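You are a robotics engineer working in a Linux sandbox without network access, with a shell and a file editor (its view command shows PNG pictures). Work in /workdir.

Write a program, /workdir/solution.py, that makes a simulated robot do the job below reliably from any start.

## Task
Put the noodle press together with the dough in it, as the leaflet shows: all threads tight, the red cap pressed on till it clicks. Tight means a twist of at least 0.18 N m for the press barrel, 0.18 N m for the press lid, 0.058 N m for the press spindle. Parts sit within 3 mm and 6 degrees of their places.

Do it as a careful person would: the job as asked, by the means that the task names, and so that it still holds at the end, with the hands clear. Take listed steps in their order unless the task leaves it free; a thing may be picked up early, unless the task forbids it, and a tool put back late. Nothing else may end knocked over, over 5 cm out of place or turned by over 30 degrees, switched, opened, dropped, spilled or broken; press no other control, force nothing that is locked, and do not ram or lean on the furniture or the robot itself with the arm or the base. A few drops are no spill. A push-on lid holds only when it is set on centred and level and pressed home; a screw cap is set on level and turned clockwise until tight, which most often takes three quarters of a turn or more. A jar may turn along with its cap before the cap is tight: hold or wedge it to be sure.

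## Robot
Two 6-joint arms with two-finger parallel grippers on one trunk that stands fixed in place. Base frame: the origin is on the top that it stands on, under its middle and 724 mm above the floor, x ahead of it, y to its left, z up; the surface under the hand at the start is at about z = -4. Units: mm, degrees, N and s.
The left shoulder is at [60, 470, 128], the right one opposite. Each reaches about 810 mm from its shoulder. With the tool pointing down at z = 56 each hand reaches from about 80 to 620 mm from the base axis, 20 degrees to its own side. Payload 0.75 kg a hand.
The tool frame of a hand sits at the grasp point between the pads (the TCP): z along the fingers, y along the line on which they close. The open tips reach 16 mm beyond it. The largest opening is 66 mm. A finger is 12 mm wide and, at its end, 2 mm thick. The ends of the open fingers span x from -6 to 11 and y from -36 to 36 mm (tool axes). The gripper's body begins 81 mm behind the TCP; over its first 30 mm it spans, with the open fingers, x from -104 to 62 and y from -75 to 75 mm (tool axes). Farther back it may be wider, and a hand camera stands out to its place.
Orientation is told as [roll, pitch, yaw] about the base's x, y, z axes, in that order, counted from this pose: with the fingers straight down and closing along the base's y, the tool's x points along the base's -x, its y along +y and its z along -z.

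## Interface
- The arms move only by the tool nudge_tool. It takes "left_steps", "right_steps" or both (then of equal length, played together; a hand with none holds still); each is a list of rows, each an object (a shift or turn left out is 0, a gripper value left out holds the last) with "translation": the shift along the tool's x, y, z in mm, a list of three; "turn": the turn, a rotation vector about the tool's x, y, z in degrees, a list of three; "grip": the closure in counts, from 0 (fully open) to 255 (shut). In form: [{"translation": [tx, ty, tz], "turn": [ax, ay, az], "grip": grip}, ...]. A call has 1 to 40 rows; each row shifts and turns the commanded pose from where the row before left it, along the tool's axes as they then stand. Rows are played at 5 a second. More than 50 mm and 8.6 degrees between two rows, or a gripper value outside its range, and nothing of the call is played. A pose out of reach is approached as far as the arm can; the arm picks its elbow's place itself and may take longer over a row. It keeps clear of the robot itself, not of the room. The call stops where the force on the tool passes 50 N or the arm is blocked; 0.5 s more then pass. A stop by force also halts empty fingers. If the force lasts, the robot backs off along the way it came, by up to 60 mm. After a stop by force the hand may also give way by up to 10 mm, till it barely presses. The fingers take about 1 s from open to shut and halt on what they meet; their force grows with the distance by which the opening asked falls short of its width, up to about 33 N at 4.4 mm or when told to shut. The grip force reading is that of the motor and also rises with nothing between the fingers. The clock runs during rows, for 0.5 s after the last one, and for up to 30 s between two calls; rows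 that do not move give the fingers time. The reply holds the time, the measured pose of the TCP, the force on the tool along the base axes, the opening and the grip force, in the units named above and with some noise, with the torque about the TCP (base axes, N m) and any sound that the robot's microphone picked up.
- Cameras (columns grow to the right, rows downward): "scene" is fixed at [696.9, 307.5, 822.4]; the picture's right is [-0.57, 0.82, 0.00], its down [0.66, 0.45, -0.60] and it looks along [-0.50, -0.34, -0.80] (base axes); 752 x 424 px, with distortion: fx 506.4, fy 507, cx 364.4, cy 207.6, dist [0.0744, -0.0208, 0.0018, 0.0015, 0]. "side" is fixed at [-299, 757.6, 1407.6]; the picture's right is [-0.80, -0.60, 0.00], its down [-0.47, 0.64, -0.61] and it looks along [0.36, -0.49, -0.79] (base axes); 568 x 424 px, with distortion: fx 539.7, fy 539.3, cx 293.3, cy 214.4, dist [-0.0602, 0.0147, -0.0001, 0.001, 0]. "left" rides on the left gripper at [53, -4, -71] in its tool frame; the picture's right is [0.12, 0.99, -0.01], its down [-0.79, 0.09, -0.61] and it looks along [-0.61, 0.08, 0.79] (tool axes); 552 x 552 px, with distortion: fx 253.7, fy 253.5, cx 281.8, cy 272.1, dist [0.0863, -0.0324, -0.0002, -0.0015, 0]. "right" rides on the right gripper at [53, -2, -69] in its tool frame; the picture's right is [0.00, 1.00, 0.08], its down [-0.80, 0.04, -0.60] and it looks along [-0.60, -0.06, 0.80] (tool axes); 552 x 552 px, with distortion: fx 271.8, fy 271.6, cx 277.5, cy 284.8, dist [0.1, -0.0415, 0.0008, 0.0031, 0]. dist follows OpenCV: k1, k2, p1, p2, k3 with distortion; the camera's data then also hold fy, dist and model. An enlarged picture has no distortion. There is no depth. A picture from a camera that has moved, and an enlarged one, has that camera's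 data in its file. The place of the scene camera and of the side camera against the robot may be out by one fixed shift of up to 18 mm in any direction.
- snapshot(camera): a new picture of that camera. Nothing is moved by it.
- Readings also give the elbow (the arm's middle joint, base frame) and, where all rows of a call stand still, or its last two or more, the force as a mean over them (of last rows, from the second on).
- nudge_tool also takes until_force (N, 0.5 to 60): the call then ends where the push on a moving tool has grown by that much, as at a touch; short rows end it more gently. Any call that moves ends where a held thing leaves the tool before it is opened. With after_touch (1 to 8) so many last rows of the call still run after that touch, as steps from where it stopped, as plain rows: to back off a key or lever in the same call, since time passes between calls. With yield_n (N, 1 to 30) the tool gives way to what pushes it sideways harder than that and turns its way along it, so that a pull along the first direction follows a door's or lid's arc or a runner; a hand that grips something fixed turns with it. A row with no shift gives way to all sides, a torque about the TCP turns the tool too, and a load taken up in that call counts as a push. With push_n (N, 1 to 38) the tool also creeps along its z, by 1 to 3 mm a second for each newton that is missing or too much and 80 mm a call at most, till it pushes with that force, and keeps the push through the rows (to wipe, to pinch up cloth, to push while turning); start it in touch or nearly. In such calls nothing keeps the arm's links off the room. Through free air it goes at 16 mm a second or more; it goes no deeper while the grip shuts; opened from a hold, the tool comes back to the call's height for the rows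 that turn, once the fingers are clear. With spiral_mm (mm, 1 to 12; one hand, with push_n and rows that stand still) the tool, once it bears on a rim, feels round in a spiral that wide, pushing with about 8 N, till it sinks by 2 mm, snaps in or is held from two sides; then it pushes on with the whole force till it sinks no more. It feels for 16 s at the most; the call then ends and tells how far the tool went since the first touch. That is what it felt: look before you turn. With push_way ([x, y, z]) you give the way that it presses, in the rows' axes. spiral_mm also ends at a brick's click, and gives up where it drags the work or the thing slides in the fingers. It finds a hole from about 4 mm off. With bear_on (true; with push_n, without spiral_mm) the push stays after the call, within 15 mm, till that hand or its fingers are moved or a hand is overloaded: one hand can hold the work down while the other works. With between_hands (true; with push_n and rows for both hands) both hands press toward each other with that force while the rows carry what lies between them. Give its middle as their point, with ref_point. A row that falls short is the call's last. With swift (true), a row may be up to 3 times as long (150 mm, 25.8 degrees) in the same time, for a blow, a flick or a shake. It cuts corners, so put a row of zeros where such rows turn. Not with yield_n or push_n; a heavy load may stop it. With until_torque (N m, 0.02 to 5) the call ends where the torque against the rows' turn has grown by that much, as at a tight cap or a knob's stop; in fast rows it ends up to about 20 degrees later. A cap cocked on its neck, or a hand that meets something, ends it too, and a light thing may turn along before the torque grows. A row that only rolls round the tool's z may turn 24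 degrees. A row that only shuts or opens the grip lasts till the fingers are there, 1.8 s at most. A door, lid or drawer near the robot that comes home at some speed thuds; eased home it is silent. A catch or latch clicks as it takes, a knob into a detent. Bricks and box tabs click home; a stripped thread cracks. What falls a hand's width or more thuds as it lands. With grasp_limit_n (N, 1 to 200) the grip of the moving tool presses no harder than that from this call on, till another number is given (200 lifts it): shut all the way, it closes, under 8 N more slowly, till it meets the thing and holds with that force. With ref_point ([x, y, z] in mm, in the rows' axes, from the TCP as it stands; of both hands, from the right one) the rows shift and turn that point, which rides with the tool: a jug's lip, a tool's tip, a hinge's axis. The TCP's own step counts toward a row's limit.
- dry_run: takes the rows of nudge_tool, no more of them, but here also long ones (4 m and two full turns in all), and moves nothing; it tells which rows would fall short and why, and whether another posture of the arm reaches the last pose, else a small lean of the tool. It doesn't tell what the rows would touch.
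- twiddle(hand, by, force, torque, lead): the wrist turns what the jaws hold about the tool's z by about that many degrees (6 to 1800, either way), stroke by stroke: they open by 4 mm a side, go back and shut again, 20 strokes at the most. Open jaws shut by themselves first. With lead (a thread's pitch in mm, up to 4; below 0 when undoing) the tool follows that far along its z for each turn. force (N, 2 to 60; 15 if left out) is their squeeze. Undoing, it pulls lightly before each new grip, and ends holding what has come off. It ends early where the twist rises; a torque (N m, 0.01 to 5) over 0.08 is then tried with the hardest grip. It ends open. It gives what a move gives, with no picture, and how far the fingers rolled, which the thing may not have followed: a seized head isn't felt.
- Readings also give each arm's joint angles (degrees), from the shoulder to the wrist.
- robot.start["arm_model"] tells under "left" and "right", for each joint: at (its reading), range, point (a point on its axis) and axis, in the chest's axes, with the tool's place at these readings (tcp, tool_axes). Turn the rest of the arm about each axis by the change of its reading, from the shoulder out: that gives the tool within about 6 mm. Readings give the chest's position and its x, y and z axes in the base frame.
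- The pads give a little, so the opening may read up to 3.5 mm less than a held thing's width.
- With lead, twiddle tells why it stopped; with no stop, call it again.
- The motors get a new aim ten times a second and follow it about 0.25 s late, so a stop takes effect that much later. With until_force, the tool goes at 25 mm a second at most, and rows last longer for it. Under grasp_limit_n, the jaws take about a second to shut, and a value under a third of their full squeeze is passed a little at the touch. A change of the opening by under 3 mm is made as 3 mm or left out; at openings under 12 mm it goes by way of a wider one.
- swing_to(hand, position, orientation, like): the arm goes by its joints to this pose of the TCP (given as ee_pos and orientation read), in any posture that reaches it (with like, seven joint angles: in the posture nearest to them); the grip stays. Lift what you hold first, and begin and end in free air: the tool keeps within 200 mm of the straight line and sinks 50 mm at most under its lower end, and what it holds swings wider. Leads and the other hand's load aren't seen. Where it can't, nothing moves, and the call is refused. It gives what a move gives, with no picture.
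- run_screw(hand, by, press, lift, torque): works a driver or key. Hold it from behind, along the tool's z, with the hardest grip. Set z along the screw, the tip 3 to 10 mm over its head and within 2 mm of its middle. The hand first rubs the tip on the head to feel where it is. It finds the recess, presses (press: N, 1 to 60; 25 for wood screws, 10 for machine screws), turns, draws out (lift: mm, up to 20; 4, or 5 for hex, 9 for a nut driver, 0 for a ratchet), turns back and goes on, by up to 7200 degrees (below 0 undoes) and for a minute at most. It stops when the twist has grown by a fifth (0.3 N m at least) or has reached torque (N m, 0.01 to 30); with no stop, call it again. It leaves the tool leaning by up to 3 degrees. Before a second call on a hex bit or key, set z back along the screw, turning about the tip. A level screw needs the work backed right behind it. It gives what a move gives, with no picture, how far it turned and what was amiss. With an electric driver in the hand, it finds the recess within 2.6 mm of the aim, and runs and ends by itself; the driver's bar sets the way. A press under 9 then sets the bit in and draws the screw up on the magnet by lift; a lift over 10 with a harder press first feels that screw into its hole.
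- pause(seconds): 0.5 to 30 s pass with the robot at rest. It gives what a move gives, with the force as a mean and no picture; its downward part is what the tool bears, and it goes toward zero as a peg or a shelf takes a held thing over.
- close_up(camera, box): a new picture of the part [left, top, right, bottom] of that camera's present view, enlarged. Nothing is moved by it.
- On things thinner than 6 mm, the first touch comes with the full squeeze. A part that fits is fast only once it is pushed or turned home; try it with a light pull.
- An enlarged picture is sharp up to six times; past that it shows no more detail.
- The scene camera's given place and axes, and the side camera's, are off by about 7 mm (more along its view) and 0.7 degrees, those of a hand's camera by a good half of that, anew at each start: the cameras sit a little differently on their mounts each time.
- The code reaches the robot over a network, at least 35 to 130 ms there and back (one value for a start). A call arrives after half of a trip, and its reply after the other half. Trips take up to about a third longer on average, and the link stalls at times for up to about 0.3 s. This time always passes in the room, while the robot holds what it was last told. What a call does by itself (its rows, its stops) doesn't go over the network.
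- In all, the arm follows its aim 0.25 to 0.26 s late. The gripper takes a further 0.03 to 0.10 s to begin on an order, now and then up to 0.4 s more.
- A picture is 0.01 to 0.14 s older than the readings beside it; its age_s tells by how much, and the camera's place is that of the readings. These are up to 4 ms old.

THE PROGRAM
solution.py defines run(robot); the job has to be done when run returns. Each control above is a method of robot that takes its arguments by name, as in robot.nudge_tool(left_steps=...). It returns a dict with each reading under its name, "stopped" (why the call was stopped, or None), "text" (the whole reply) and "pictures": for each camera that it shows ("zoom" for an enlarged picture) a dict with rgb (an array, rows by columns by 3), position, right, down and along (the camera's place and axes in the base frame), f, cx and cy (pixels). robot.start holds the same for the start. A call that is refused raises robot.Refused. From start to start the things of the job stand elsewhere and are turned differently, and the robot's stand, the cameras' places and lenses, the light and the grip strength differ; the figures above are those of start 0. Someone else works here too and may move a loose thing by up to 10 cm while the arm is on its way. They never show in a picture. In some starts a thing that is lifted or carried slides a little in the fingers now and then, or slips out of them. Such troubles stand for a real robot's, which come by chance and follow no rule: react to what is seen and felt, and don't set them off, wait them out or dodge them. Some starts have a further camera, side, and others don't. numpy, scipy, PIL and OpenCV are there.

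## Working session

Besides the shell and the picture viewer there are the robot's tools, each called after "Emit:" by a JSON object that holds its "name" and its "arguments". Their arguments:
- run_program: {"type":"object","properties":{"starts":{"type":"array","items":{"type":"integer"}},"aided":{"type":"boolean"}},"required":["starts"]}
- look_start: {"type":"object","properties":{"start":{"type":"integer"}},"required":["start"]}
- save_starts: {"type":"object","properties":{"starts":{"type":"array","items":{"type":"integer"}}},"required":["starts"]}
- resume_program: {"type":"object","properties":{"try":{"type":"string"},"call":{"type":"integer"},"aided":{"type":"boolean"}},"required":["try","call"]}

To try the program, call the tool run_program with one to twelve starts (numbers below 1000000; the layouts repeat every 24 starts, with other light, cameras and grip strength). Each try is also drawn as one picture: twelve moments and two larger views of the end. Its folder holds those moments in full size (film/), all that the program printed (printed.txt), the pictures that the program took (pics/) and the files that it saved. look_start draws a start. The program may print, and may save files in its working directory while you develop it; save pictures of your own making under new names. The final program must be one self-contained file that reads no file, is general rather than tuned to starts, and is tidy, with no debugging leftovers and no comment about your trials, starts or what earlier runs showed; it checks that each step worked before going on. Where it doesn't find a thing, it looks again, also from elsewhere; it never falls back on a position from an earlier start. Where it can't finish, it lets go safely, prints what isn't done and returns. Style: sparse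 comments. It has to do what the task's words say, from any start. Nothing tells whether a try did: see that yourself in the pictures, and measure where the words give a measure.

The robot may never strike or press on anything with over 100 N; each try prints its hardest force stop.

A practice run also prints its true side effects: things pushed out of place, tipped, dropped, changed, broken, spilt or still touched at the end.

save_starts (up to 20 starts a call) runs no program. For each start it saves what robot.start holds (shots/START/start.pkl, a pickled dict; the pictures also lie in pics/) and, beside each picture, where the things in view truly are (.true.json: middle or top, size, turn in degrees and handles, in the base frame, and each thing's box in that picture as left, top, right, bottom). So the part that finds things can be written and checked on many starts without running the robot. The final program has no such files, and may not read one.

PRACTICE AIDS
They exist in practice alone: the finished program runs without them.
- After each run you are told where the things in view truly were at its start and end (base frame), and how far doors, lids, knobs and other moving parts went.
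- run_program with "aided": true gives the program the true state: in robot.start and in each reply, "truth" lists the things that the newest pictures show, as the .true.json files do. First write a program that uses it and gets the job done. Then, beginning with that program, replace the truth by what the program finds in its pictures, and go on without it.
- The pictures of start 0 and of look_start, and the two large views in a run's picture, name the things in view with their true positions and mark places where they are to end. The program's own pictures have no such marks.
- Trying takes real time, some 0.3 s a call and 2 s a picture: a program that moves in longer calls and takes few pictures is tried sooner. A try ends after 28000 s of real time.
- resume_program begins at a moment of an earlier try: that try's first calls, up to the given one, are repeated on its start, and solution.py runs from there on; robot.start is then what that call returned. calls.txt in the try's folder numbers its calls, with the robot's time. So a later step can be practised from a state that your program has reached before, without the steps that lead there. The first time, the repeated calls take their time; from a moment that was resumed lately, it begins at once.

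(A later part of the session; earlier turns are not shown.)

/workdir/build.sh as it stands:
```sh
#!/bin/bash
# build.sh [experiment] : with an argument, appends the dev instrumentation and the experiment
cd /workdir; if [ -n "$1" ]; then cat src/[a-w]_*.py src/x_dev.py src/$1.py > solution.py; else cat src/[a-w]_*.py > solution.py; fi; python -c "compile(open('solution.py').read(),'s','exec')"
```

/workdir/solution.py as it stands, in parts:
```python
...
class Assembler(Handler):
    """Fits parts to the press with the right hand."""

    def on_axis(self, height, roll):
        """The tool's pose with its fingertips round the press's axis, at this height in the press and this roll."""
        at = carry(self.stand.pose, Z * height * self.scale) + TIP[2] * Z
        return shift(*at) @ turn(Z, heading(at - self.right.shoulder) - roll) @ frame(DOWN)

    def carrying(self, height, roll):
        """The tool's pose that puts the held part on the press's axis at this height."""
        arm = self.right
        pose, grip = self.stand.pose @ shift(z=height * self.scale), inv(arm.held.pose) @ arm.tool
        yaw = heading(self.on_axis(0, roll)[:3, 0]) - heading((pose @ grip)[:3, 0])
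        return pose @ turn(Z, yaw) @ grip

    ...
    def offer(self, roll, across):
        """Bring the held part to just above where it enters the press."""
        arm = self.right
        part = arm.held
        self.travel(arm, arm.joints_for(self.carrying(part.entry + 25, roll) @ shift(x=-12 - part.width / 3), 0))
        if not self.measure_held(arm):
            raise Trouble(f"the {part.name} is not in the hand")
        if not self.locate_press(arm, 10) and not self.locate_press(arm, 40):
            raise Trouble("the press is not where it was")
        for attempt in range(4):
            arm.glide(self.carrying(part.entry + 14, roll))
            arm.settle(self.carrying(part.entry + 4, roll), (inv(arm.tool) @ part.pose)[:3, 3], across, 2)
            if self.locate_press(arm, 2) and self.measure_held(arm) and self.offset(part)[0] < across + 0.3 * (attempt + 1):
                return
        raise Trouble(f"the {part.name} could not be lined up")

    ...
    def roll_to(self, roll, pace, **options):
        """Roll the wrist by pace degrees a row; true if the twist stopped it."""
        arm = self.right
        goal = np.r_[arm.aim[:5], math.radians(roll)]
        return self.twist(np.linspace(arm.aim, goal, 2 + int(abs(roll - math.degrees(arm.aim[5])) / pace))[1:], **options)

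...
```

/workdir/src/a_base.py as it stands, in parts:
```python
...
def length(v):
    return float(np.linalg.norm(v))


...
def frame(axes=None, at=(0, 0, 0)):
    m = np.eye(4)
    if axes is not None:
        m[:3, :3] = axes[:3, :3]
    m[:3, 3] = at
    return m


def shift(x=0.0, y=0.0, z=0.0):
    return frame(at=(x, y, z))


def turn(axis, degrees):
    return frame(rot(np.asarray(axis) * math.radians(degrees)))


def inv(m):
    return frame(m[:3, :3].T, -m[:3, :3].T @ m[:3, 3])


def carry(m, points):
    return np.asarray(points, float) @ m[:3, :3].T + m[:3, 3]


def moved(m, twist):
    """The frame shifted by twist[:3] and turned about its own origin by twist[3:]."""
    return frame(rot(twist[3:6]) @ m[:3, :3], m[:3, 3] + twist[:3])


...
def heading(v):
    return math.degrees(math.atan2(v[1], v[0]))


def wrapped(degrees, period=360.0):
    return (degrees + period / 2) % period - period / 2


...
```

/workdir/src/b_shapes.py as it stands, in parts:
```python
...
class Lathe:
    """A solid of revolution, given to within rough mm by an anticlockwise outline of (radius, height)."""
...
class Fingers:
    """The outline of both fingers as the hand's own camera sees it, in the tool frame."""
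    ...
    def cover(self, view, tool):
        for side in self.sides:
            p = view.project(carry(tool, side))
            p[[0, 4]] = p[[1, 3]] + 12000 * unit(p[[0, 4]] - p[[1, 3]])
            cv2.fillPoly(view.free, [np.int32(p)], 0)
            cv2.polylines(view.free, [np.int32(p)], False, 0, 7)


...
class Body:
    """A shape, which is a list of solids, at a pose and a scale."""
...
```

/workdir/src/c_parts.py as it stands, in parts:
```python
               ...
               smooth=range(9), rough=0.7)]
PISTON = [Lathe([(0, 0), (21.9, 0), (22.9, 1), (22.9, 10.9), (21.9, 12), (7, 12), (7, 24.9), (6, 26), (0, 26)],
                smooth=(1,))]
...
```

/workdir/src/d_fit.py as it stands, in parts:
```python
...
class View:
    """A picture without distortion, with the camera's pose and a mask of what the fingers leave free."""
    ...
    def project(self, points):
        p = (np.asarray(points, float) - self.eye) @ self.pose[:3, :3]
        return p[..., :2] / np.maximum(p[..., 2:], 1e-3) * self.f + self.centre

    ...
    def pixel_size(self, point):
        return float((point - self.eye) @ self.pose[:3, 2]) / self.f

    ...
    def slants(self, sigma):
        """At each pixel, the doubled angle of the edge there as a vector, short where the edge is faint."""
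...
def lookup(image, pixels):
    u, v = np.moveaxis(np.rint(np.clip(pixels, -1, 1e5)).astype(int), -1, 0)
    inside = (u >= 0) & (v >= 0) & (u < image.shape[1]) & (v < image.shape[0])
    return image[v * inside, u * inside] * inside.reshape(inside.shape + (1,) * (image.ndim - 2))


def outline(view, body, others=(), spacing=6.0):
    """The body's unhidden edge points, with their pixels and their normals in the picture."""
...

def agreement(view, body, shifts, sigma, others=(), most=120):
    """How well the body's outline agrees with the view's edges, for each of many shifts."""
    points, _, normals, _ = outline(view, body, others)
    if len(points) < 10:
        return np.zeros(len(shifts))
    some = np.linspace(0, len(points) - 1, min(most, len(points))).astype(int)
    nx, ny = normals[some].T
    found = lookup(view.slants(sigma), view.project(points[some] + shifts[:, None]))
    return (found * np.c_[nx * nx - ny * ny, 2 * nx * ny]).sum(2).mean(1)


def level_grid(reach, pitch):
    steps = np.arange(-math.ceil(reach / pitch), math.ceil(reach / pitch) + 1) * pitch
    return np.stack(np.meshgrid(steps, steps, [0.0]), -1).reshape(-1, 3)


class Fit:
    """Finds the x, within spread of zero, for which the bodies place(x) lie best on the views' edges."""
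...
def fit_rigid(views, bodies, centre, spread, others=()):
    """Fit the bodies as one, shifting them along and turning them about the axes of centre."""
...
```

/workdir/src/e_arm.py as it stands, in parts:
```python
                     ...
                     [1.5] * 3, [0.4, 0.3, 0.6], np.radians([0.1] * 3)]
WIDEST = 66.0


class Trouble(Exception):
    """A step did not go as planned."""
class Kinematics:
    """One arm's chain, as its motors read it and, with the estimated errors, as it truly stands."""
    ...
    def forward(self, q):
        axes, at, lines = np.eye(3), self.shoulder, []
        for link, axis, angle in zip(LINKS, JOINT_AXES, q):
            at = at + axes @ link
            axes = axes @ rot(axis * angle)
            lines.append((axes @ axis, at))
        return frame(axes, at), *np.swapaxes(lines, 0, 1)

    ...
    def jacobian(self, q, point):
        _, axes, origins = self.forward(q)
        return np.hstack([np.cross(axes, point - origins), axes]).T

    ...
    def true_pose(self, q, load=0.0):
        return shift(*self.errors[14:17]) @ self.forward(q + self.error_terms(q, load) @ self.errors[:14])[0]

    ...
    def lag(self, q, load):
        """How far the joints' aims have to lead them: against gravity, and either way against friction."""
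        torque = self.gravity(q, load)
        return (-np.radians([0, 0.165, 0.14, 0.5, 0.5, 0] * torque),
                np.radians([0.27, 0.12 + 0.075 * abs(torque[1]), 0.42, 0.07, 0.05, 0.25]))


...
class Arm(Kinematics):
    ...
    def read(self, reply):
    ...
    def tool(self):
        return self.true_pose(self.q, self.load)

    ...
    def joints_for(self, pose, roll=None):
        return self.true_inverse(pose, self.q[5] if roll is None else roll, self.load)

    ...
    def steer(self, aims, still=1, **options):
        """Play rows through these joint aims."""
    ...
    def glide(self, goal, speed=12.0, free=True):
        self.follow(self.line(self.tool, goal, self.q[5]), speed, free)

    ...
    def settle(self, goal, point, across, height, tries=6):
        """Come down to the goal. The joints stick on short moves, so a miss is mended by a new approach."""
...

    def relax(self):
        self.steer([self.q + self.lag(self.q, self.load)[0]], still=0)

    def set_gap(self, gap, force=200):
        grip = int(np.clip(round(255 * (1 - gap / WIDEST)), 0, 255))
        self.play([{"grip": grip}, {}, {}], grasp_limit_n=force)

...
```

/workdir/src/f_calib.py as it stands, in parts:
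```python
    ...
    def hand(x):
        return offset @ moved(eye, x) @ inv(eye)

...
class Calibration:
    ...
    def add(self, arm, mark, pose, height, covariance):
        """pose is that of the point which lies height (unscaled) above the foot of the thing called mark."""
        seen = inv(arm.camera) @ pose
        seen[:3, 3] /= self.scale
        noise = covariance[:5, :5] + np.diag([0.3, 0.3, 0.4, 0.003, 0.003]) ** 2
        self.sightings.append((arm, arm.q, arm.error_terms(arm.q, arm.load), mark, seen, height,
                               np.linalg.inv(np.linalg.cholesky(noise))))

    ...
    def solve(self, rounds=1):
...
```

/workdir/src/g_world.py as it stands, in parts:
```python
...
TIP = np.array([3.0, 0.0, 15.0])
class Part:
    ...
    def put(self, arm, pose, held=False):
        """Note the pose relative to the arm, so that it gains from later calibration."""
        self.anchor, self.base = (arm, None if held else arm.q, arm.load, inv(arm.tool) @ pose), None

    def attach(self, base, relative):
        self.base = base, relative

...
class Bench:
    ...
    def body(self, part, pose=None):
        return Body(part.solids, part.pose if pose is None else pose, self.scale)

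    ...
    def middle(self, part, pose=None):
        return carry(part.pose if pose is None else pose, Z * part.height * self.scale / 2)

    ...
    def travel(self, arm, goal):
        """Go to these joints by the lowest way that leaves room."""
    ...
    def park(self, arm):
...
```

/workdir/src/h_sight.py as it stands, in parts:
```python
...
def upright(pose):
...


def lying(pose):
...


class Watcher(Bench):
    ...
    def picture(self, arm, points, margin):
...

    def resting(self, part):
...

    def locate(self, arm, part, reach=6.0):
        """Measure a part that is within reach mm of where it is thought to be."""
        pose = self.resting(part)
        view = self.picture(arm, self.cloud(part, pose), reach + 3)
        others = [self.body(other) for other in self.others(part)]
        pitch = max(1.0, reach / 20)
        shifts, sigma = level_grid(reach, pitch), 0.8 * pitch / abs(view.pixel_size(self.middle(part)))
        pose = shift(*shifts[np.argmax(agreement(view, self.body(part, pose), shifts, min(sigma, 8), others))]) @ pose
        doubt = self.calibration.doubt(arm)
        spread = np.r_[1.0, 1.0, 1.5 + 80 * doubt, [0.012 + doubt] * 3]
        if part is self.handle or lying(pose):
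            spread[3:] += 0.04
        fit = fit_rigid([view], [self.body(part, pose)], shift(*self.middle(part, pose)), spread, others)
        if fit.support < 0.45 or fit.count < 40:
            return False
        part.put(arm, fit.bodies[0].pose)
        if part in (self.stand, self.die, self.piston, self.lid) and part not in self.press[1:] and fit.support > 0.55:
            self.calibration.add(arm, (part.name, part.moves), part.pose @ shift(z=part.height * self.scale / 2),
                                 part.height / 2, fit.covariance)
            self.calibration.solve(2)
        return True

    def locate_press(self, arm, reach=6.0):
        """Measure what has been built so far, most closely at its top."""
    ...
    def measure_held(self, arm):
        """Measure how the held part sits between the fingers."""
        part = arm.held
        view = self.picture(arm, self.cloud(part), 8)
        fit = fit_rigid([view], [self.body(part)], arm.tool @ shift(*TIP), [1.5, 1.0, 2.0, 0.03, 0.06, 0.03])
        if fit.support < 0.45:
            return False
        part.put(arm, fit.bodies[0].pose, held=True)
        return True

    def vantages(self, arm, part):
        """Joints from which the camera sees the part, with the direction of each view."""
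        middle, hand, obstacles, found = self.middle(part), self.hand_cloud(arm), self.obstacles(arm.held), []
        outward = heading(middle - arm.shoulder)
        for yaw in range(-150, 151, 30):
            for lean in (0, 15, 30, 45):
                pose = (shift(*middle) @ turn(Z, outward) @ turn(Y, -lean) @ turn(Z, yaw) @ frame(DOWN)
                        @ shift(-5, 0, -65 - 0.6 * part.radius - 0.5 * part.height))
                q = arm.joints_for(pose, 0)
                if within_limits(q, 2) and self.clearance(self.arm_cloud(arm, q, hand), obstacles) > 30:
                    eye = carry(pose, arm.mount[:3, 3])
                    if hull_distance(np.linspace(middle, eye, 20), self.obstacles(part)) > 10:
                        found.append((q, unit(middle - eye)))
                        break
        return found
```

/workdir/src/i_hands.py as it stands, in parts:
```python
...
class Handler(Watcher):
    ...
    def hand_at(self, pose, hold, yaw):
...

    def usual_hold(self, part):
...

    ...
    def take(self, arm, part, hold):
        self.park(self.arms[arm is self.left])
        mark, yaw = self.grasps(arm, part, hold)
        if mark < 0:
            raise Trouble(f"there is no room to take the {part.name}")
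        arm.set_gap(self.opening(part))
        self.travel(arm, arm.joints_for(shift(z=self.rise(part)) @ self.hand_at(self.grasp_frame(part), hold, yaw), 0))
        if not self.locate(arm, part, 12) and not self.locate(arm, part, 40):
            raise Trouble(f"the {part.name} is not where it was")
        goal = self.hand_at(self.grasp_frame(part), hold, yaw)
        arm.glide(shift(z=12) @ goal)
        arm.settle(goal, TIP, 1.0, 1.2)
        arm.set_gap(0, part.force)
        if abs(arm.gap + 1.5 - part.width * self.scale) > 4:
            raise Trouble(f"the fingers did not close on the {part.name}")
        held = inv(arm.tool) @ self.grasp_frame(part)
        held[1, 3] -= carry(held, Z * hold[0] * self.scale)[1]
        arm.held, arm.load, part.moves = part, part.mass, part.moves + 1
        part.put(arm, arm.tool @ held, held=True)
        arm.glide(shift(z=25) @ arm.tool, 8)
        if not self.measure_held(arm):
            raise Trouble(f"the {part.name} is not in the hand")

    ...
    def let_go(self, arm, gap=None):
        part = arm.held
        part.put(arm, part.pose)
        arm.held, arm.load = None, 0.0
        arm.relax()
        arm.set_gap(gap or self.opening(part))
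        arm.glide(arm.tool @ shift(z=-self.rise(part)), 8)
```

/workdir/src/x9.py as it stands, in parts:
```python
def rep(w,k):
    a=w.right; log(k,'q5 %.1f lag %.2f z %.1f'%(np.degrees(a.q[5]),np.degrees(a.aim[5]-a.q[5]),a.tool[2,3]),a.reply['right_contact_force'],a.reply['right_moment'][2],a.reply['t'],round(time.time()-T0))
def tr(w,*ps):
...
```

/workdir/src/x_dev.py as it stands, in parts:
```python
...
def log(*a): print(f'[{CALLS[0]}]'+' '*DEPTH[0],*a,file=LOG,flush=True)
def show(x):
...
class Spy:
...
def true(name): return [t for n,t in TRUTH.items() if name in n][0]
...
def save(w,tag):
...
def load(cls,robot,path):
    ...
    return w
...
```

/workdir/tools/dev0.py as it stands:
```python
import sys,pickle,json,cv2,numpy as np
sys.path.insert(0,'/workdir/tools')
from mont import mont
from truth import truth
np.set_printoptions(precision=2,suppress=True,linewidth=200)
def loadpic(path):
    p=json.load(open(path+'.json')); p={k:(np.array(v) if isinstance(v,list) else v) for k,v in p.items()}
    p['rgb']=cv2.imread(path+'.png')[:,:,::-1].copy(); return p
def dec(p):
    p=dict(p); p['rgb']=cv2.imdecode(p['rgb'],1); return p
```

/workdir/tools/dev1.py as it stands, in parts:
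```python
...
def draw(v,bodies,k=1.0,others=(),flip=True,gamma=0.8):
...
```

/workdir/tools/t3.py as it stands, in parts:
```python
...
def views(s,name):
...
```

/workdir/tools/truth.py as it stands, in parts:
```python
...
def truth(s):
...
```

```bash
cd /workdir
cat tools/t3.py | head -30; cat > tools/t4.py <<'E'
from dev1 import *
import pickle
def loadviews(s,name):
    out,cal,scale,board=pickle.load(open(f'/workdir/runs/007_start{s}/views.pkl','rb')); V=[]
    for o in out:
        if name not in o['name']: continue
        k=Kinematics(np.array([60,470 if o['h']=='left' else -470,128.])); k.errors,mount=cal[o['h']]
        V.append(View(cv2.imdecode(o['png'],1),o['f'],o['c'],k.true_pose(o['q'])@moved(mount,k.errors[17:])))
        Fingers(66).cover(V[-1],k.true_pose(o['q']))
    return V,scale,board
if __name__=='__main__':
    from truth import truth
    ims=[]
    for s in (0,9):
        V,scale,board=loadviews(s,'dough'); t=truth(s)['noodle dough']
        def shape(x):
            a=np.linspace(-np.pi/2,np.pi/2,15); e=.5+x[3]; z=25+25*np.sign(a)*abs(np.sin(a))**e; r=(20+x[4]+x[5]*(z-25)/25)*abs(np.cos(a))**e; r[[0,-1]]=0
            return [Lathe(np.c_[r,z],smooth=range(15),rough=.5)]
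        f=Fit(V,lambda x:[Body(shape(x),shift(t['centre'][0]+x[0],t['centre'][1]+x[1],board+x[2]),scale)],(3,3,1,.1,1,1),rounds=(1,.7,.5,.3,.2,.1,.05))
        print(s,f.support,f.x.round(2)); ims.append(np.hstack([draw(v,f.bodies,.55) for v in V[:6]]))
    cv2.imwrite('/workdir/v/a.jpg',np.vstack(ims))
E
cd tools && python t4.py
```

```text
from dev1 import *
from mont import mont
import sys
def views(s,name):
    out,cal,scale,board=pickle.load(open(f'/workdir/runs/007_start{s}/views.pkl','rb')); V=[]
    for o in out:
        if name not in o['name']: continue
        K=Kinematics(np.array([60,470. if o['h']=='left' else -470,128])); K.errors,mount=cal[o['h']]
        tool=K.true_pose(o['q']); v=View(cv2.imdecode(o['png'],1),o['f'],o['c'],tool@moved(mount,K.errors[17:])); Fingers(66).cover(v,tool); v.o=o; V.append(v)
    return V
if __name__=='__main__':
    for nm in('die','dough','piston','handle','barrel','lid','spindle','cap'): print(nm,[len(views(s,nm)) for s in(0,9)])
    mont([((v.rgb[::-1,::-1,::-1]/255)**.7*255).astype(np.uint8) for nm in sys.argv[2:] for v in views(int(sys.argv[1]),nm)[:8]],4,'/workdir/v/a.jpg',.7)
0 0.3710294432218405 [ 0.43  4.37  2.33 -0.   -0.   -0.  ]
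9 0.5137918198227694 [-0.52  0.25  4.3   0.    0.    0.  ]
```

View /workdir/v/a.jpg

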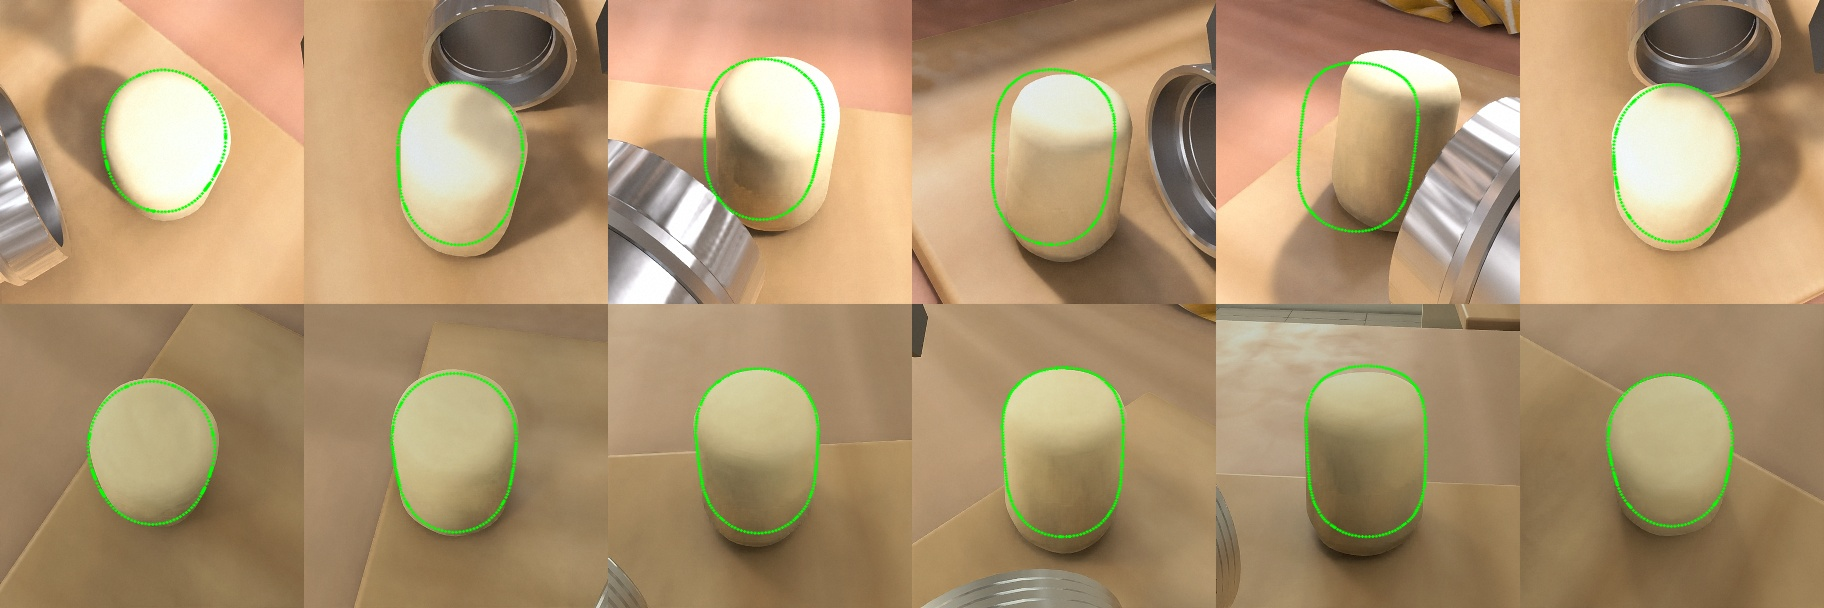

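```bash
cd /workdir && python - <<'E'
s=open('src/c_parts.py').read()
a=s.index('DOUGH ='); b=s.index('PISTON =')
s=s[:a]+'''DOUGH = [Lathe([(0, 0), (13.5, 0.1), (17.5, 2.1), (19.4, 6.2), (19.7, 25), (19.5, 43.5), (17.7, 47.8), (14, 49.9),
                (0, 50)], smooth=range(9), rough=0.9)]
'''+s[b:]
open('src/c_parts.py','w').write(s)

s=open('src/e_arm.py').read()
s=s.replace('''WIDEST = 66.0
''','''GIVE = np.radians([0, 0.165, 0.14, 0.5, 0.5, 0])
WIDEST = 66.0
''')
s=s.replace('''        return (-np.radians([0, 0.165, 0.14, 0.5, 0.5, 0] * torque),
                np.radians([0.27, 0.12 + 0.075 * abs(torque[1]), 0.42, 0.07, 0.05, 0.25]))
''','''        return -GIVE * torque, np.radians([0.27, 0.12 + 0.075 * abs(torque[1]), 0.42, 0.07, 0.05, 0.25])
''')
s=s.replace('''    def relax(self):
        self.steer([self.q + self.lag(self.q, self.load)[0]], still=0)
''','''    def bear(self, force):
        """Press straight down from where the tool stands, with about this force."""
        torque = -force / 1000 * self.jacobian(self.q, self.forward(self.q)[0][:3, 3])[2]
        sag, friction = self.lag(self.q, self.load)
        aim = self.q + sag + GIVE * torque + 0.6 * friction * np.clip(torque, -1, 1)
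        self.steer(list(np.linspace(self.aim, np.r_[aim[:5], self.aim[5]], 2 + int(force / 5))[1:]), still=0)
''')
open('src/e_arm.py','w').write(s)

s=open('src/h_sight.py').read()
s=s.replace('''            spread[3:] += 0.04
''','''            spread[3:] += 0.04
        elif part is self.dough:
            spread[2:] *= 0.05
        elif part is self.spindle:
            spread[5] = 0.15
''')
s=s.replace('''        fit = fit_rigid([view], [self.body(part)], arm.tool @ shift(*TIP), [1.5, 1.0, 2.0, 0.03, 0.06, 0.03])
''','''        spread = [1.5, 0.1, 0.1, 0.001, 0.001, 0.001] if part is self.dough else [1.5, 1.0, 2.0, 0.03, 0.06, 0.03]
        fit = fit_rigid([view], [self.body(part)], arm.tool @ shift(*TIP), spread)
''')
open('src/h_sight.py','w').write(s)
s=open('src/i_hands.py').read()
s=s.replace("arm.relax()","arm.bear(0)")
open('src/i_hands.py','w').write(s)
E
cat > src/j_press.py <<'E'


# ---------------------------------------------------------------- fitting parts to the press

FIRST_ROLL, LAST_ROLL = -160.0, 160.0


class Assembler(Handler):
    """Fits parts to the press with the right hand."""

    def rolled(self, pose, roll):
        """The turn about the vertical that gives the tool at this pose this roll of the wrist."""
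        return heading(pose[:3, 3] - self.right.shoulder) + 180 - roll - heading(pose[:3, 0])

    def carrying(self, height, roll):
        """The tool's pose that puts the held part on the press's axis at this height."""
        pose, grip = self.stand.pose @ shift(z=height * self.scale), inv(self.right.held.pose) @ self.right.tool
        return pose @ turn(Z, self.rolled(frame(pose @ grip, pose[:3, 3]), roll)) @ grip

    def offset(self, part):
        """How far the part is from the press's axis, and how far above its seat."""
        x, y, z = carry(inv(self.stand.pose), part.pose[:3, 3])
        return math.hypot(x, y), z - part.seat * self.scale

    def offer(self, roll, across):
        """Bring the held part to just above where it enters the press."""
        arm, part = self.right, self.right.held
        self.travel(arm, arm.joints_for(self.carrying(part.entry + 22, roll) @ shift(x=-12 - part.width / 3), 0))
        if not self.measure_held(arm):
            raise Trouble(f"the {part.name} is not in the hand")
        if not self.locate_press(arm, 10) and not self.locate_press(arm, 40):
            raise Trouble("the press is not where it was")
        if part is self.handle:
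            pose = self.carrying(part.entry, roll) @ inv(arm.tool) @ part.pose
            roll += wrapped(heading(pose[:3, 0]) - heading(self.spindle.pose[:3, 0]), 90)
        for attempt in range(1, 5):
            arm.glide(self.carrying(part.entry + 14, roll))
            arm.settle(self.carrying(part.entry + 4, roll), (inv(arm.tool) @ part.pose)[:3, 3], across, 2)
            if self.locate_press(arm, 2) and self.measure_held(arm) and self.offset(part)[0] < across + 0.3 * attempt:
                return roll
        raise Trouble(f"the {part.name} could not be lined up")

    def join(self, part):
        self.press.append(part)
        part.attach(self.stand, shift(z=part.seat * self.scale)
                    @ turn(Z, heading((inv(self.stand.pose) @ part.pose)[:3, 0])))

    def roll_to(self, roll, pace, **options):
        """Roll the wrist by pace degrees a row; true if the twist stopped it."""
        aim = self.right.aim
        rows = 1 + int(abs(roll - math.degrees(aim[5])) / pace)
        return self.twist(np.linspace(aim, np.r_[aim[:5], math.radians(roll)], rows + 1)[1:], **options)

    def twist(self, aims, **options):
        try:
            self.right.steer(aims, still=0, **options)
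        except Trouble:
            if "torque" not in self.right.reply["stopped"]:
                raise
            return True
        return False

    def first_stroke(self):
        """Turn the held part about its own axis, however it sits in the fingers, till its thread has taken."""
        arm, part = self.right, self.right.held
        height = part.seat + self.offset(part)[1] / self.scale
        path = np.array([arm.joints_for(self.carrying(height, roll), math.radians(roll))
                         for roll in np.linspace(FIRST_ROLL, LAST_ROLL, 40)])
        arm.bear(5)
        self.twist(path[1:] - path[0] + arm.aim, until_torque=0.1)

    def regrip(self, part, roll, tips, width, force=200):
        arm = self.right
        part.put(arm, part.pose)
        arm.held, arm.load = None, 0.0
        arm.bear(0)
        arm.set_gap(width * self.scale + 16)
        self.roll_to(roll, 23)
        if not self.locate(arm, part, 5):
            raise Trouble(f"the {part.name} is not on the press")
        goal = self.hand_at(self.resting(part), (tips, 0, 0, 0), 0)
        goal = goal @ turn(Z, -self.rolled(goal, roll))
        miss = arm.miss(goal, TIP)
        if length(miss[:2]) > 1.0 or abs(miss[2]) > 2 or length(miss[3:5]) > 0.015:
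            arm.glide(shift(z=9 - min(miss[2], 0)) @ goal, 6)
            arm.settle(goal, TIP, 1.0, 1.5)
        arm.set_gap(0, force)
        part.put(arm, part.pose, held=True)

    def screw(self, part):
        """Turn the part down, stroke by stroke; gives the torque reading of turning it freely."""
        arm, readings = self.right, [0.13]
        for _ in range(8):
            self.regrip(part, FIRST_ROLL, part.tips, part.width, 20 if part is self.spindle else 200)
            arm.bear(5)
            if self.roll_to(LAST_ROLL, 15, until_torque=0.035 + part.twist / 3):
                break
            readings.append(arm.reply["right_moment"][2])
        return np.median(readings)

    def tighten(self, part, free):
        """Turn on in small steps, pressing down so that the stand stays, till the twist is well over that asked."""
        arm = self.right
        tips, width = (3, 62) if part is self.lid else (part.tips, part.width)
        for push in (5, 8, 3) if part is self.spindle else (11, 17, 7):
            self.regrip(part, np.clip(math.degrees(arm.q[5]), FIRST_ROLL, 120), tips, width)
            arm.bear(push)
            twists = [0.0]
            while len(twists) < 13 and np.mean(twists[-2:]) < 0.05 + 1.6 * part.twist:
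                self.roll_to(math.degrees(arm.aim[5]) + 2, 3)
                twists.append(arm.reply["right_moment"][2] - free)
            if np.convolve(twists, [0.5, 0.5]).max() > 0.03 + 1.3 * part.twist:
                return
        raise Trouble(f"the {part.name} is not tight")
E
cat > src/x10.py <<'E'
def rep(w,k):
    a=w.right; log(k,'q5 %.1f lag %.2f z %.1f'%(np.degrees(a.q[5]),np.degrees(a.aim[5]-a.q[5]),a.tool[2,3]),a.reply['right_contact_force'],a.reply['right_moment'][2],a.reply['t'],round(time.time()-T0))
def tr(w,*ps):
    w.right.robot.snapshot(camera='scene')
    for p in (w.stand,*ps): t=true(p.name); log('T',p.name,t['centre'],t['yaw'],t['tilt'],t['foot_top_z'],'nominal %.1f'%((t['foot_top_z'][0]-true('stand')['foot_top_z'][0])/.956))
_tw=Assembler.twist
def twist(self,*a,**k): r=_tw(self,*a,**k); rep(self,'twist'); return r
Assembler.twist=twist
def run(robot):
    w=load(Assembler,Spy(robot),'/workdir/runs/016_start9/state_spindleon.pkl'); CALLS[0]=366; a=w.right; r=a.robot; p=w.spindle
    a.read(r.pause(seconds=.5)); a.glide(shift(z=15)@a.tool)
    w.offer(FIRST_ROLL,.6); a.glide(w.carrying(p.entry-8,FIRST_ROLL),3,free=False); log('off',show(w.offset(p)))
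    w.first_stroke(); w.tighten(p,w.screw(p)); a.held=p; w.let_go(a); w.locate_press(a); w.locate(a,p); log('off',show(w.offset(p))); w.join(p); tr(w,p); save(w,'spindle')
    p=w.handle; w.take(a,p,w.usual_hold(p)); roll=w.offer(0,.5); save(w,'handleover')
    a.glide(w.carrying(p.seat-2,roll),3,free=False); log('off',show(w.offset(p))); tr(w,p,w.spindle); w.let_go(a); w.locate_press(a); w.locate(a,p); log('off',show(w.offset(p))); w.join(p); tr(w,p); save(w,'handle')
    p=w.cap; w.take(a,p,w.usual_hold(p)); roll=w.offer(roll+90,.5); save(w,'capover')
    a.glide(w.carrying(p.entry-4,roll),3,free=False); log('off',show(w.offset(p))); tr(w,p)
    for f in (4,8,12,16,20,25,30,35):
        a.bear(f); rep(w,f'bear{f}'); log('off',show(w.offset(p))); tr(w,p)
    w.measure_held(a); w.let_go(a); w.locate_press(a); w.locate(a,p); log('off',show(w.offset(p))); tr(w,p); w.park(a)
E
./build.sh x10
```

```text
(no output)
```

Emit:
{"name": "resume_program", "arguments": {"try": "016_start9", "call": 366, "aided": true}}

```text
start 9: the program crashed; ended at 627 s after 4 calls; force stops 0; side effects: np spindle is still touched; picture: runs/018_start9/film.png
truly, at the start (base frame, mm): noodle press stand middle [397.0, -45.0, 46.0], turned -43.0 degrees; brass noodle die middle [202.0, 263.0, 15.0], turned -21.0 degrees; noodle dough middle [397.0, 318.0, 34.0], turned 41.0 degrees; white piston middle [202.0, 98.0, 23.0], turned 48.0 degrees; black cross handle middle [301.0, -297.0, 24.0], turned 89.0 degrees; press barrel middle [331.0, 239.0, 38.0], turned 65.0 degrees; press lid middle [435.0, -215.0, 25.0], turned -151.0 degrees; press spindle middle [445.0, -285.0, 54.0], turned 91.0 degrees; red end cap middle [220.0, -252.0, 18.0], turned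 -74.0 degrees; beech board middle [342.0, -54.0, 15.0], turned -86.0 degrees; noodle press leaflet middle [621.0, -53.0, 132.0], turned -88.0 degrees
truly, at the end (base frame, mm): noodle press stand middle [325.0, -106.0, 46.0], turned -54.0 degrees; white piston middle [325.0, -106.0, 147.0], turned 13.0 degrees; black cross handle middle [301.0, -297.0, 24.0], turned 89.0 degrees; press barrel middle [325.0, -106.0, 115.0], turned -42.0 degrees; press lid middle [325.0, -106.0, 164.0], turned 134.0 degrees; press spindle middle [316.0, -115.0, 241.0], turned -94.0 degrees; red end cap middle [220.0, -252.0, 18.0], turned -74.0 degrees; beech board middle [342.0, -54.0, 15.0], turned -86.0 degrees; noodle press leaflet middle [621.0, -53.0, 132.0], turned -88.0 degrees; napkin middle [643.0, 412.0, 20.0], its own corners [[605.0, 294.0, 8.0], [638.0, 375.0, -1.0], [674.0, 504.0, -1.0], [593.0, 385.0, 25.0]], 17% lying open
Traceback (most recent call last):
  File "solution.py", line 1320, in run
    w.offer(FIRST_ROLL,.6); a.glide(w.carrying(p.entry-8,FIRST_ROLL),3,free=False); log('off',show(w.offset(p)))
    ~~~~~~~^^^^^^^^^^^^^^^
  File "solution.py", line 1227, in g
    try: r=f(self,*a,**k)
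           ~^^^^^^^^^^^^^
  File "solution.py", line 1124, in offer
    raise Trouble(f"the {part.name} is not in the hand")
<run_path>.Trouble: the spindle is not in the hand
```

```bash
cd /workdir && cut -c1-150 runs/018_start9/log.txt | grep -E "\] *(T |off |SAVED|fit|held|##|twist|bear|!!)" | grep -v "T stand" | cut -c1-118
```

```text
[370]  fit s=0.36 n=278 [ 1.49  0.04 -2.35 -1.87  4.77  3.34] <[ 312.  -115.3  202.8] z[-4.7 -1. ] h-85>
[370]  held False <[ 0.8 -1.6 65. ] z[-0.7  1.8] h118>
[370]  !! the spindle is not in the hand
```

```bash
cd /workdir && python - <<'E'
s=open('src/h_sight.py').read()
a=s.index('    def locate(self'); b=s.index('    def vantages(')
s=s[:a]+'''    def likeliest(self, view, part, poses, shifts, others=()):
        """The one of these poses, moved by one of the evenly spaced shifts, that agrees best with the view."""
        sigma = min(0.8 * length(shifts[1] - shifts[0]) / abs(view.pixel_size(self.middle(part, poses[0]))), 8)
        marks = np.array([agreement(view, self.body(part, pose), shifts, sigma, others) for pose in poses])
        which, where = np.unravel_index(np.argmax(marks), marks.shape)
        return shift(*shifts[where]) @ poses[which]

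    def locate(self, arm, part, reach=6.0):
        """Measure a part that is within reach mm of where it is thought to be."""
        pose = self.resting(part)
        view = self.picture(arm, self.cloud(part, pose), reach + 3)
        others = [self.body(other) for other in self.others(part)]
        pose = self.likeliest(view, part, [pose], level_grid(reach, max(1.0, reach / 20)), others)
        doubt = self.calibration.doubt(arm)
        spread = np.r_[1.0, 1.0, 1.5 + 80 * doubt, [0.012 + doubt] * 3]
        if part is self.handle or lying(pose):
            spread[3:] += 0.04
        elif part is self.dough:
            spread[2:] *= 0.05
        fit = fit_rigid([view], [self.body(part, pose)], shift(*self.middle(part, pose)), spread, others)
        if part is self.spindle:
            pose = self.likeliest(view, part, [fit.bodies[0].pose @ turn(Z, yaw) for yaw in range(0, 90, 5)],
                                  level_grid(0.3, 0.3), others)
            fit = fit_rigid([view], [self.body(part, pose)], shift(*self.middle(part, pose)), [*spread[:5], 0.05], others)
        if fit.support < 0.45 or fit.count < 40:
            return False
        part.put(arm, fit.bodies[0].pose)
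        on_board = abs(part.pose[2, 3] - self.level) < 4 + 600 * doubt and part.pose[2, 2] > 0.9
        if part in (self.stand, self.die, self.piston, self.lid) and on_board and fit.support > 0.55:
            self.calibration.add(arm, (part.name, part.moves), part.pose @ shift(z=part.height * self.scale / 2),
                                 part.height / 2, fit.covariance)
            self.calibration.solve(2)
        return True

    def locate_press(self, arm, reach=6.0):
        """Measure what has been built so far, most closely at its top."""
        fixed = [part for part in self.press if part is self.stand or part.twist]
        top = shift(z=(fixed[-1].seat + fixed[-1].height) * self.scale)
        cloud = np.vstack([self.cloud(part) for part in fixed])
        view = self.picture(arm, cloud[cloud[:, 2] > cloud[:, 2].max() - 110], reach + 3)
        others = [self.body(other) for other in self.others(*fixed)]
        wide = fixed[:2][-1]
        slid = self.likeliest(view, wide, [wide.pose], level_grid(reach, max(1.0, reach / 20)),
                              [self.body(other) for other in self.others(wide)]) @ inv(wide.pose)
        fit = fit_rigid([view], [self.body(part, slid @ part.pose) for part in fixed], slid @ self.stand.pose @ top,
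                        [1.0, 1.0, 1.5, 0.012, 0.012, 0.03], others)
        if fit.support < 0.45 or fit.count < 40:
            return False
        self.stand.put(arm, upright(fit.bodies[0].pose @ top) @ inv(top))
        return True

    def measure_held(self, arm):
        """Measure how the held part sits between the fingers, where it may have slid or swung."""
        part, tips = arm.held, arm.tool @ shift(*TIP)
        view = self.picture(arm, self.cloud(part), 12)
        spread = [1.5, 0.1, 0.1, 0.001, 0.001, 0.001] if part is self.dough else [1.5, 1.0, 2.0, 0.03, 0.05, 0.03]
        fit = fit_rigid([view], [self.body(part)], tips, spread)
        if fit.support < 0.65 and part is not self.dough:
            pose = self.likeliest(view, part, [tips @ turn(Y, lean) @ inv(tips) @ part.pose for lean in range(-24, 25, 3)],
                                  level_grid(10, 1.0) @ tips[:3, [0, 2, 1]].T)
            fit = max(fit, fit_rigid([view], [self.body(part, pose)], tips, spread), key=lambda f: f.support)
        if fit.support < 0.45:
            return False
        part.put(arm, fit.bodies[0].pose, held=True)
        return True

'''+s[b:]
open('src/h_sight.py','w').write(s)
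E
./build.sh x10
```

```text
(no output)
```

Emit:
{"name": "resume_program", "arguments": {"try": "016_start9", "call": 366, "aided": true}}

```text
start 9: the program crashed; ended at 628 s after 6 calls; force stops 0; side effects: np spindle is still touched; picture: runs/019_start9/film.png
truly, at the start (base frame, mm): noodle press stand middle [397.0, -45.0, 46.0], turned -43.0 degrees; brass noodle die middle [202.0, 263.0, 15.0], turned -21.0 degrees; noodle dough middle [397.0, 318.0, 34.0], turned 41.0 degrees; white piston middle [202.0, 98.0, 23.0], turned 48.0 degrees; black cross handle middle [301.0, -297.0, 24.0], turned 89.0 degrees; press barrel middle [331.0, 239.0, 38.0], turned 65.0 degrees; press lid middle [435.0, -215.0, 25.0], turned -151.0 degrees; press spindle middle [445.0, -285.0, 54.0], turned 91.0 degrees; red end cap middle [220.0, -252.0, 18.0], turned -74.0 degrees; beech board middle [342.0, -54.0, 15.0], turned -86.0 degrees; noodle press leaflet middle [621.0, -53.0, 132.0], turned -88.0 degrees
truly, at the end (base frame, mm): noodle press stand middle [325.0, -106.0, 46.0], turned -54.0 degrees; white piston middle [325.0, -106.0, 147.0], turned 13.0 degrees; black cross handle middle [301.0, -297.0, 24.0], turned 89.0 degrees; press barrel middle [325.0, -106.0, 115.0], turned -42.0 degrees; press lid middle [325.0, -106.0, 164.0], turned 134.0 degrees; press spindle middle [315.0, -116.0, 241.0], turned -94.0 degrees; red end cap middle [220.0, -252.0, 18.0], turned -74.0 degrees; beech board middle [342.0, -54.0, 15.0], turned -86.0 degrees; noodle press leaflet middle [621.0, -53.0, 132.0], turned -88.0 degrees; napkin middle [643.0, 412.0, 20.0], its own corners [[605.0, 294.0, 8.0], [638.0, 375.0, -1.0], [674.0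, 504.0, -1.0], [593.0, 385.0, 25.0]], 17% lying open
Traceback (most recent call last):
  File "solution.py", line 1331, in run
    w.offer(FIRST_ROLL,.6); a.glide(w.carrying(p.entry-8,FIRST_ROLL),3,free=False); log('off',show(w.offset(p)))
    ~~~~~~~^^^^^^^^^^^^^^^
  File "solution.py", line 1238, in g
    try: r=f(self,*a,**k)
           ~^^^^^^^^^^^^^
  File "solution.py", line 1137, in offer
    raise Trouble("the press is not where it was")
<run_path>.Trouble: the press is not where it was
```

```bash
cd /workdir && cut -c1-150 runs/019_start9/log.txt | grep -E "\] *(T |off |SAVED|fit|held|##|twist|bear|!!)" | grep -v "T stand" | cut -c1-118
```

```text
[370]  fit s=0.36 n=250 [ 2.02 -0.3  -3.46 -2.35  4.57 -0.96] <[ 311.1 -116.5  203.5] z[-4.8 -0.5] h-81>
[370]  fit s=0.75 n=235 [-0.33 -0.05  2.15 -1.58  2.23  8.92] <[ 309.4 -117.4  198.3] z[-0.   1.7] h-91>
[370]  held True <[ 5.  -0.2 67. ] z[-0.1  0.4] h126>
[371]   fit s=0.36 n=770 [-0.36 -0.88 -0.6  -1.64  0.89  0.03] <[ 324.  -104.4  150.5] z[1.7 0.7] h9>
[372]   fit s=0.13 n=488 [ 0.45 -0.6  -0.28 -0.14 -0.02  0.02] <[353.6 -91.5 150.8] z[0.1 0.1] h9>
[372]  !! the press is not where it was
```

```bash
cd /workdir && python tools/mont.py v/a.jpg 3 0.8 runs/019_start9/o*.jpg
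```

```text
(no output)
```

View /workdir/v/a.jpg

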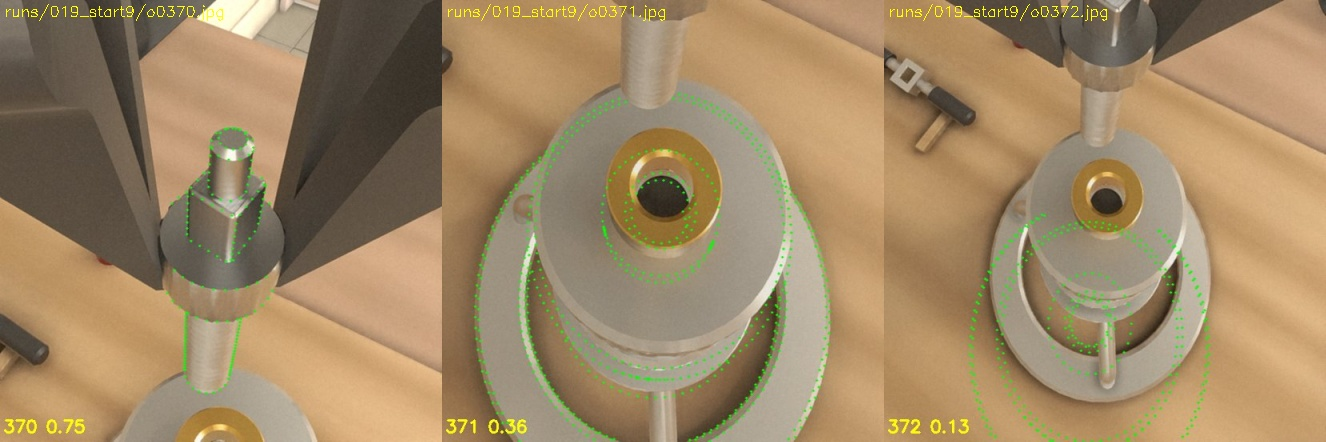

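```bash
cd /workdir && python - <<'E'
s=open('src/d_fit.py').read()
a=s.index('def agreement('); b=s.index('def level_grid(')
s=s[:a]+'''def agreement(view, bodies, shifts, sigma, others=(), most=120):
    """How well the bodies' outline agrees with the view's edges, for each of many shifts."""
    points, _, normals, _ = map(np.concatenate, zip(*[outline(view, body, [*bodies[:k], *bodies[k + 1:], *others])
                                                      for k, body in enumerate(bodies)]))
    if len(points) < 10:
        return np.zeros(len(shifts))
    some = np.linspace(0, len(points) - 1, min(most, len(points))).astype(int)
    nx, ny = normals[some].T
    found = lookup(view.slants(sigma), view.project(points[some] + shifts[:, None]))
    return (found * np.c_[nx * nx - ny * ny, 2 * nx * ny]).sum(2).mean(1)


def likeliest(view, guesses, shifts, others=()):
    """The guess, a list of bodies, that agrees best with the view when moved by one of the evenly spaced shifts."""
    sigma = min(0.8 * length(shifts[1] - shifts[0]) / abs(view.pixel_size(guesses[0][-1].pose[:3, 3])), 8)
    marks = np.array([agreement(view, bodies, shifts, sigma, others) for bodies in guesses])
    which, where = np.unravel_index(np.argmax(marks), marks.shape)
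    return [Body(body.solids, shift(*shifts[where]) @ body.pose, body.scale) for body in guesses[which]]


'''+s[b:]
open('src/d_fit.py','w').write(s)
s=open('src/h_sight.py').read()
a=s.index('    def likeliest('); b=s.index('    def locate(self')
s=s[:a]+s[b:]
s=s.replace("pose = self.likeliest(view, part, [pose], level_grid(reach, max(1.0, reach / 20)), others)","pose = likeliest(view, [[self.body(part, pose)]], level_grid(reach, max(1.0, reach / 20)), others)[0].pose")
s=s.replace('''            pose = self.likeliest(view, part, [fit.bodies[0].pose @ turn(Z, yaw) for yaw in range(0, 90, 5)],
                                  level_grid(0.3, 0.3), others)
            fit = fit_rigid([view], [self.body(part, pose)], shift(*self.middle(part, pose)), [*spread[:5], 0.05], others)
''','''            turned = [[self.body(part, fit.bodies[0].pose @ turn(Z, yaw))] for yaw in range(0, 90, 5)]
            fit = fit_rigid([view], likeliest(view, turned, level_grid(0.4, 0.4), others),
                            shift(*self.middle(part, pose)), [*spread[:5], 0.05], others)
''')
a=s.index('        wide = fixed[:2][-1]'); b=s.index('        if fit.support < 0.45 or fit.count < 40:\n            return False\n        self.stand.put')
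s=s[:a]+'''        bodies = likeliest(view, [[self.body(part) for part in fixed]], level_grid(reach, max(1.0, reach / 20)), others)
        fit = fit_rigid([view], bodies, bodies[0].pose @ top, [1.0, 1.0, 1.5, 0.012, 0.012, 0.03], others)
'''+s[b:]
a=s.index('            pose = self.likeliest(view, part, [tips'); b=s.index('        if fit.support < 0.45:\n')
s=s[:a]+'''            swung = [[self.body(part, tips @ turn(Y, lean) @ inv(tips) @ part.pose)] for lean in range(-24, 25, 3)]
            bodies = likeliest(view, swung, level_grid(10, 1.0) @ tips[:3, [0, 2, 1]].T)
            fit = max(fit, fit_rigid([view], bodies, tips, spread), key=lambda f: f.support)
'''+s[b:]
open('src/h_sight.py','w').write(s)
E
./build.sh x10
```

```text
(no output)
```

Emit:
{"name": "resume_program", "arguments": {"try": "016_start9", "call": 366, "aided": true}}

```text
start 9: the program crashed; ended at 762 s after 84 calls; force stops 0; side effects: none; picture: runs/020_start9/film.png
truly, at the start (base frame, mm): noodle press stand middle [397.0, -45.0, 46.0], turned -43.0 degrees; brass noodle die middle [202.0, 263.0, 15.0], turned -21.0 degrees; noodle dough middle [397.0, 318.0, 34.0], turned 41.0 degrees; white piston middle [202.0, 98.0, 23.0], turned 48.0 degrees; black cross handle middle [301.0, -297.0, 24.0], turned 89.0 degrees; press barrel middle [331.0, 239.0, 38.0], turned 65.0 degrees; press lid middle [435.0, -215.0, 25.0], turned -151.0 degrees; press spindle middle [445.0, -285.0, 54.0], turned 91.0 degrees; red end cap middle [220.0, -252.0, 18.0], turned -74.0 degrees; beech board middle [342.0, -54.0, 15.0], turned -86.0 degrees; noodle press leaflet middle [621.0, -53.0, 132.0], turned -88.0 degrees
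truly, at the end (base frame, mm): noodle press stand middle [325.0, -106.0, 46.0], turned -54.0 degrees; black cross handle middle [325.0, -107.0, 231.0], turned 79.0 degrees; press barrel middle [325.0, -106.0, 115.0], turned -42.0 degrees; press lid middle [325.0, -106.0, 164.0], turned 134.0 degrees; press spindle middle [325.0, -106.0, 204.0], turned 172.0 degrees; red end cap middle [220.0, -252.0, 18.0], turned -74.0 degrees; beech board middle [342.0, -54.0, 15.0], turned -86.0 degrees; noodle press leaflet middle [621.0, -53.0, 132.0], turned -88.0 degrees; napkin middle [643.0, 412.0, 20.0], its own corners [[605.0, 294.0, 8.0], [638.0, 375.0, -1.0], [674.0, 504.0, -1.0], [593.0, 385.0, 25.0]], 17% lying open
Traceback (most recent call last):
  File "solution.py", line 1334, in run
    p=w.cap; w.take(a,p,w.usual_hold(p)); roll=w.offer(roll+90,.5); save(w,'capover')
             ~~~~~~^^^^^^^^^^^^^^^^^^^^^
  File "solution.py", line 1237, in g
    try: r=f(self,*a,**k)
           ~^^^^^^^^^^^^^
  File "solution.py", line 1064, in take
    self.travel(arm, arm.joints_for(shift(z=self.rise(part)) @ self.hand_at(self.grasp_frame(part), hold, yaw), 0))
    ~~~~~~~~~~~^^^^^^^^^^^^^^^^^^^^^^^^^^^^^^^^^^^^^^^^^^^^^^^^^^^^^^^^^^^^^^^^^^^^^^^^^^^^^^^^^^^^^^^^^^^^^^^^^^^^
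  File "solution.py", line 907, in travel
    raise Trouble(f"the {arm.name} arm has no free way")
<run_path>.Trouble: the right arm has no free way
```

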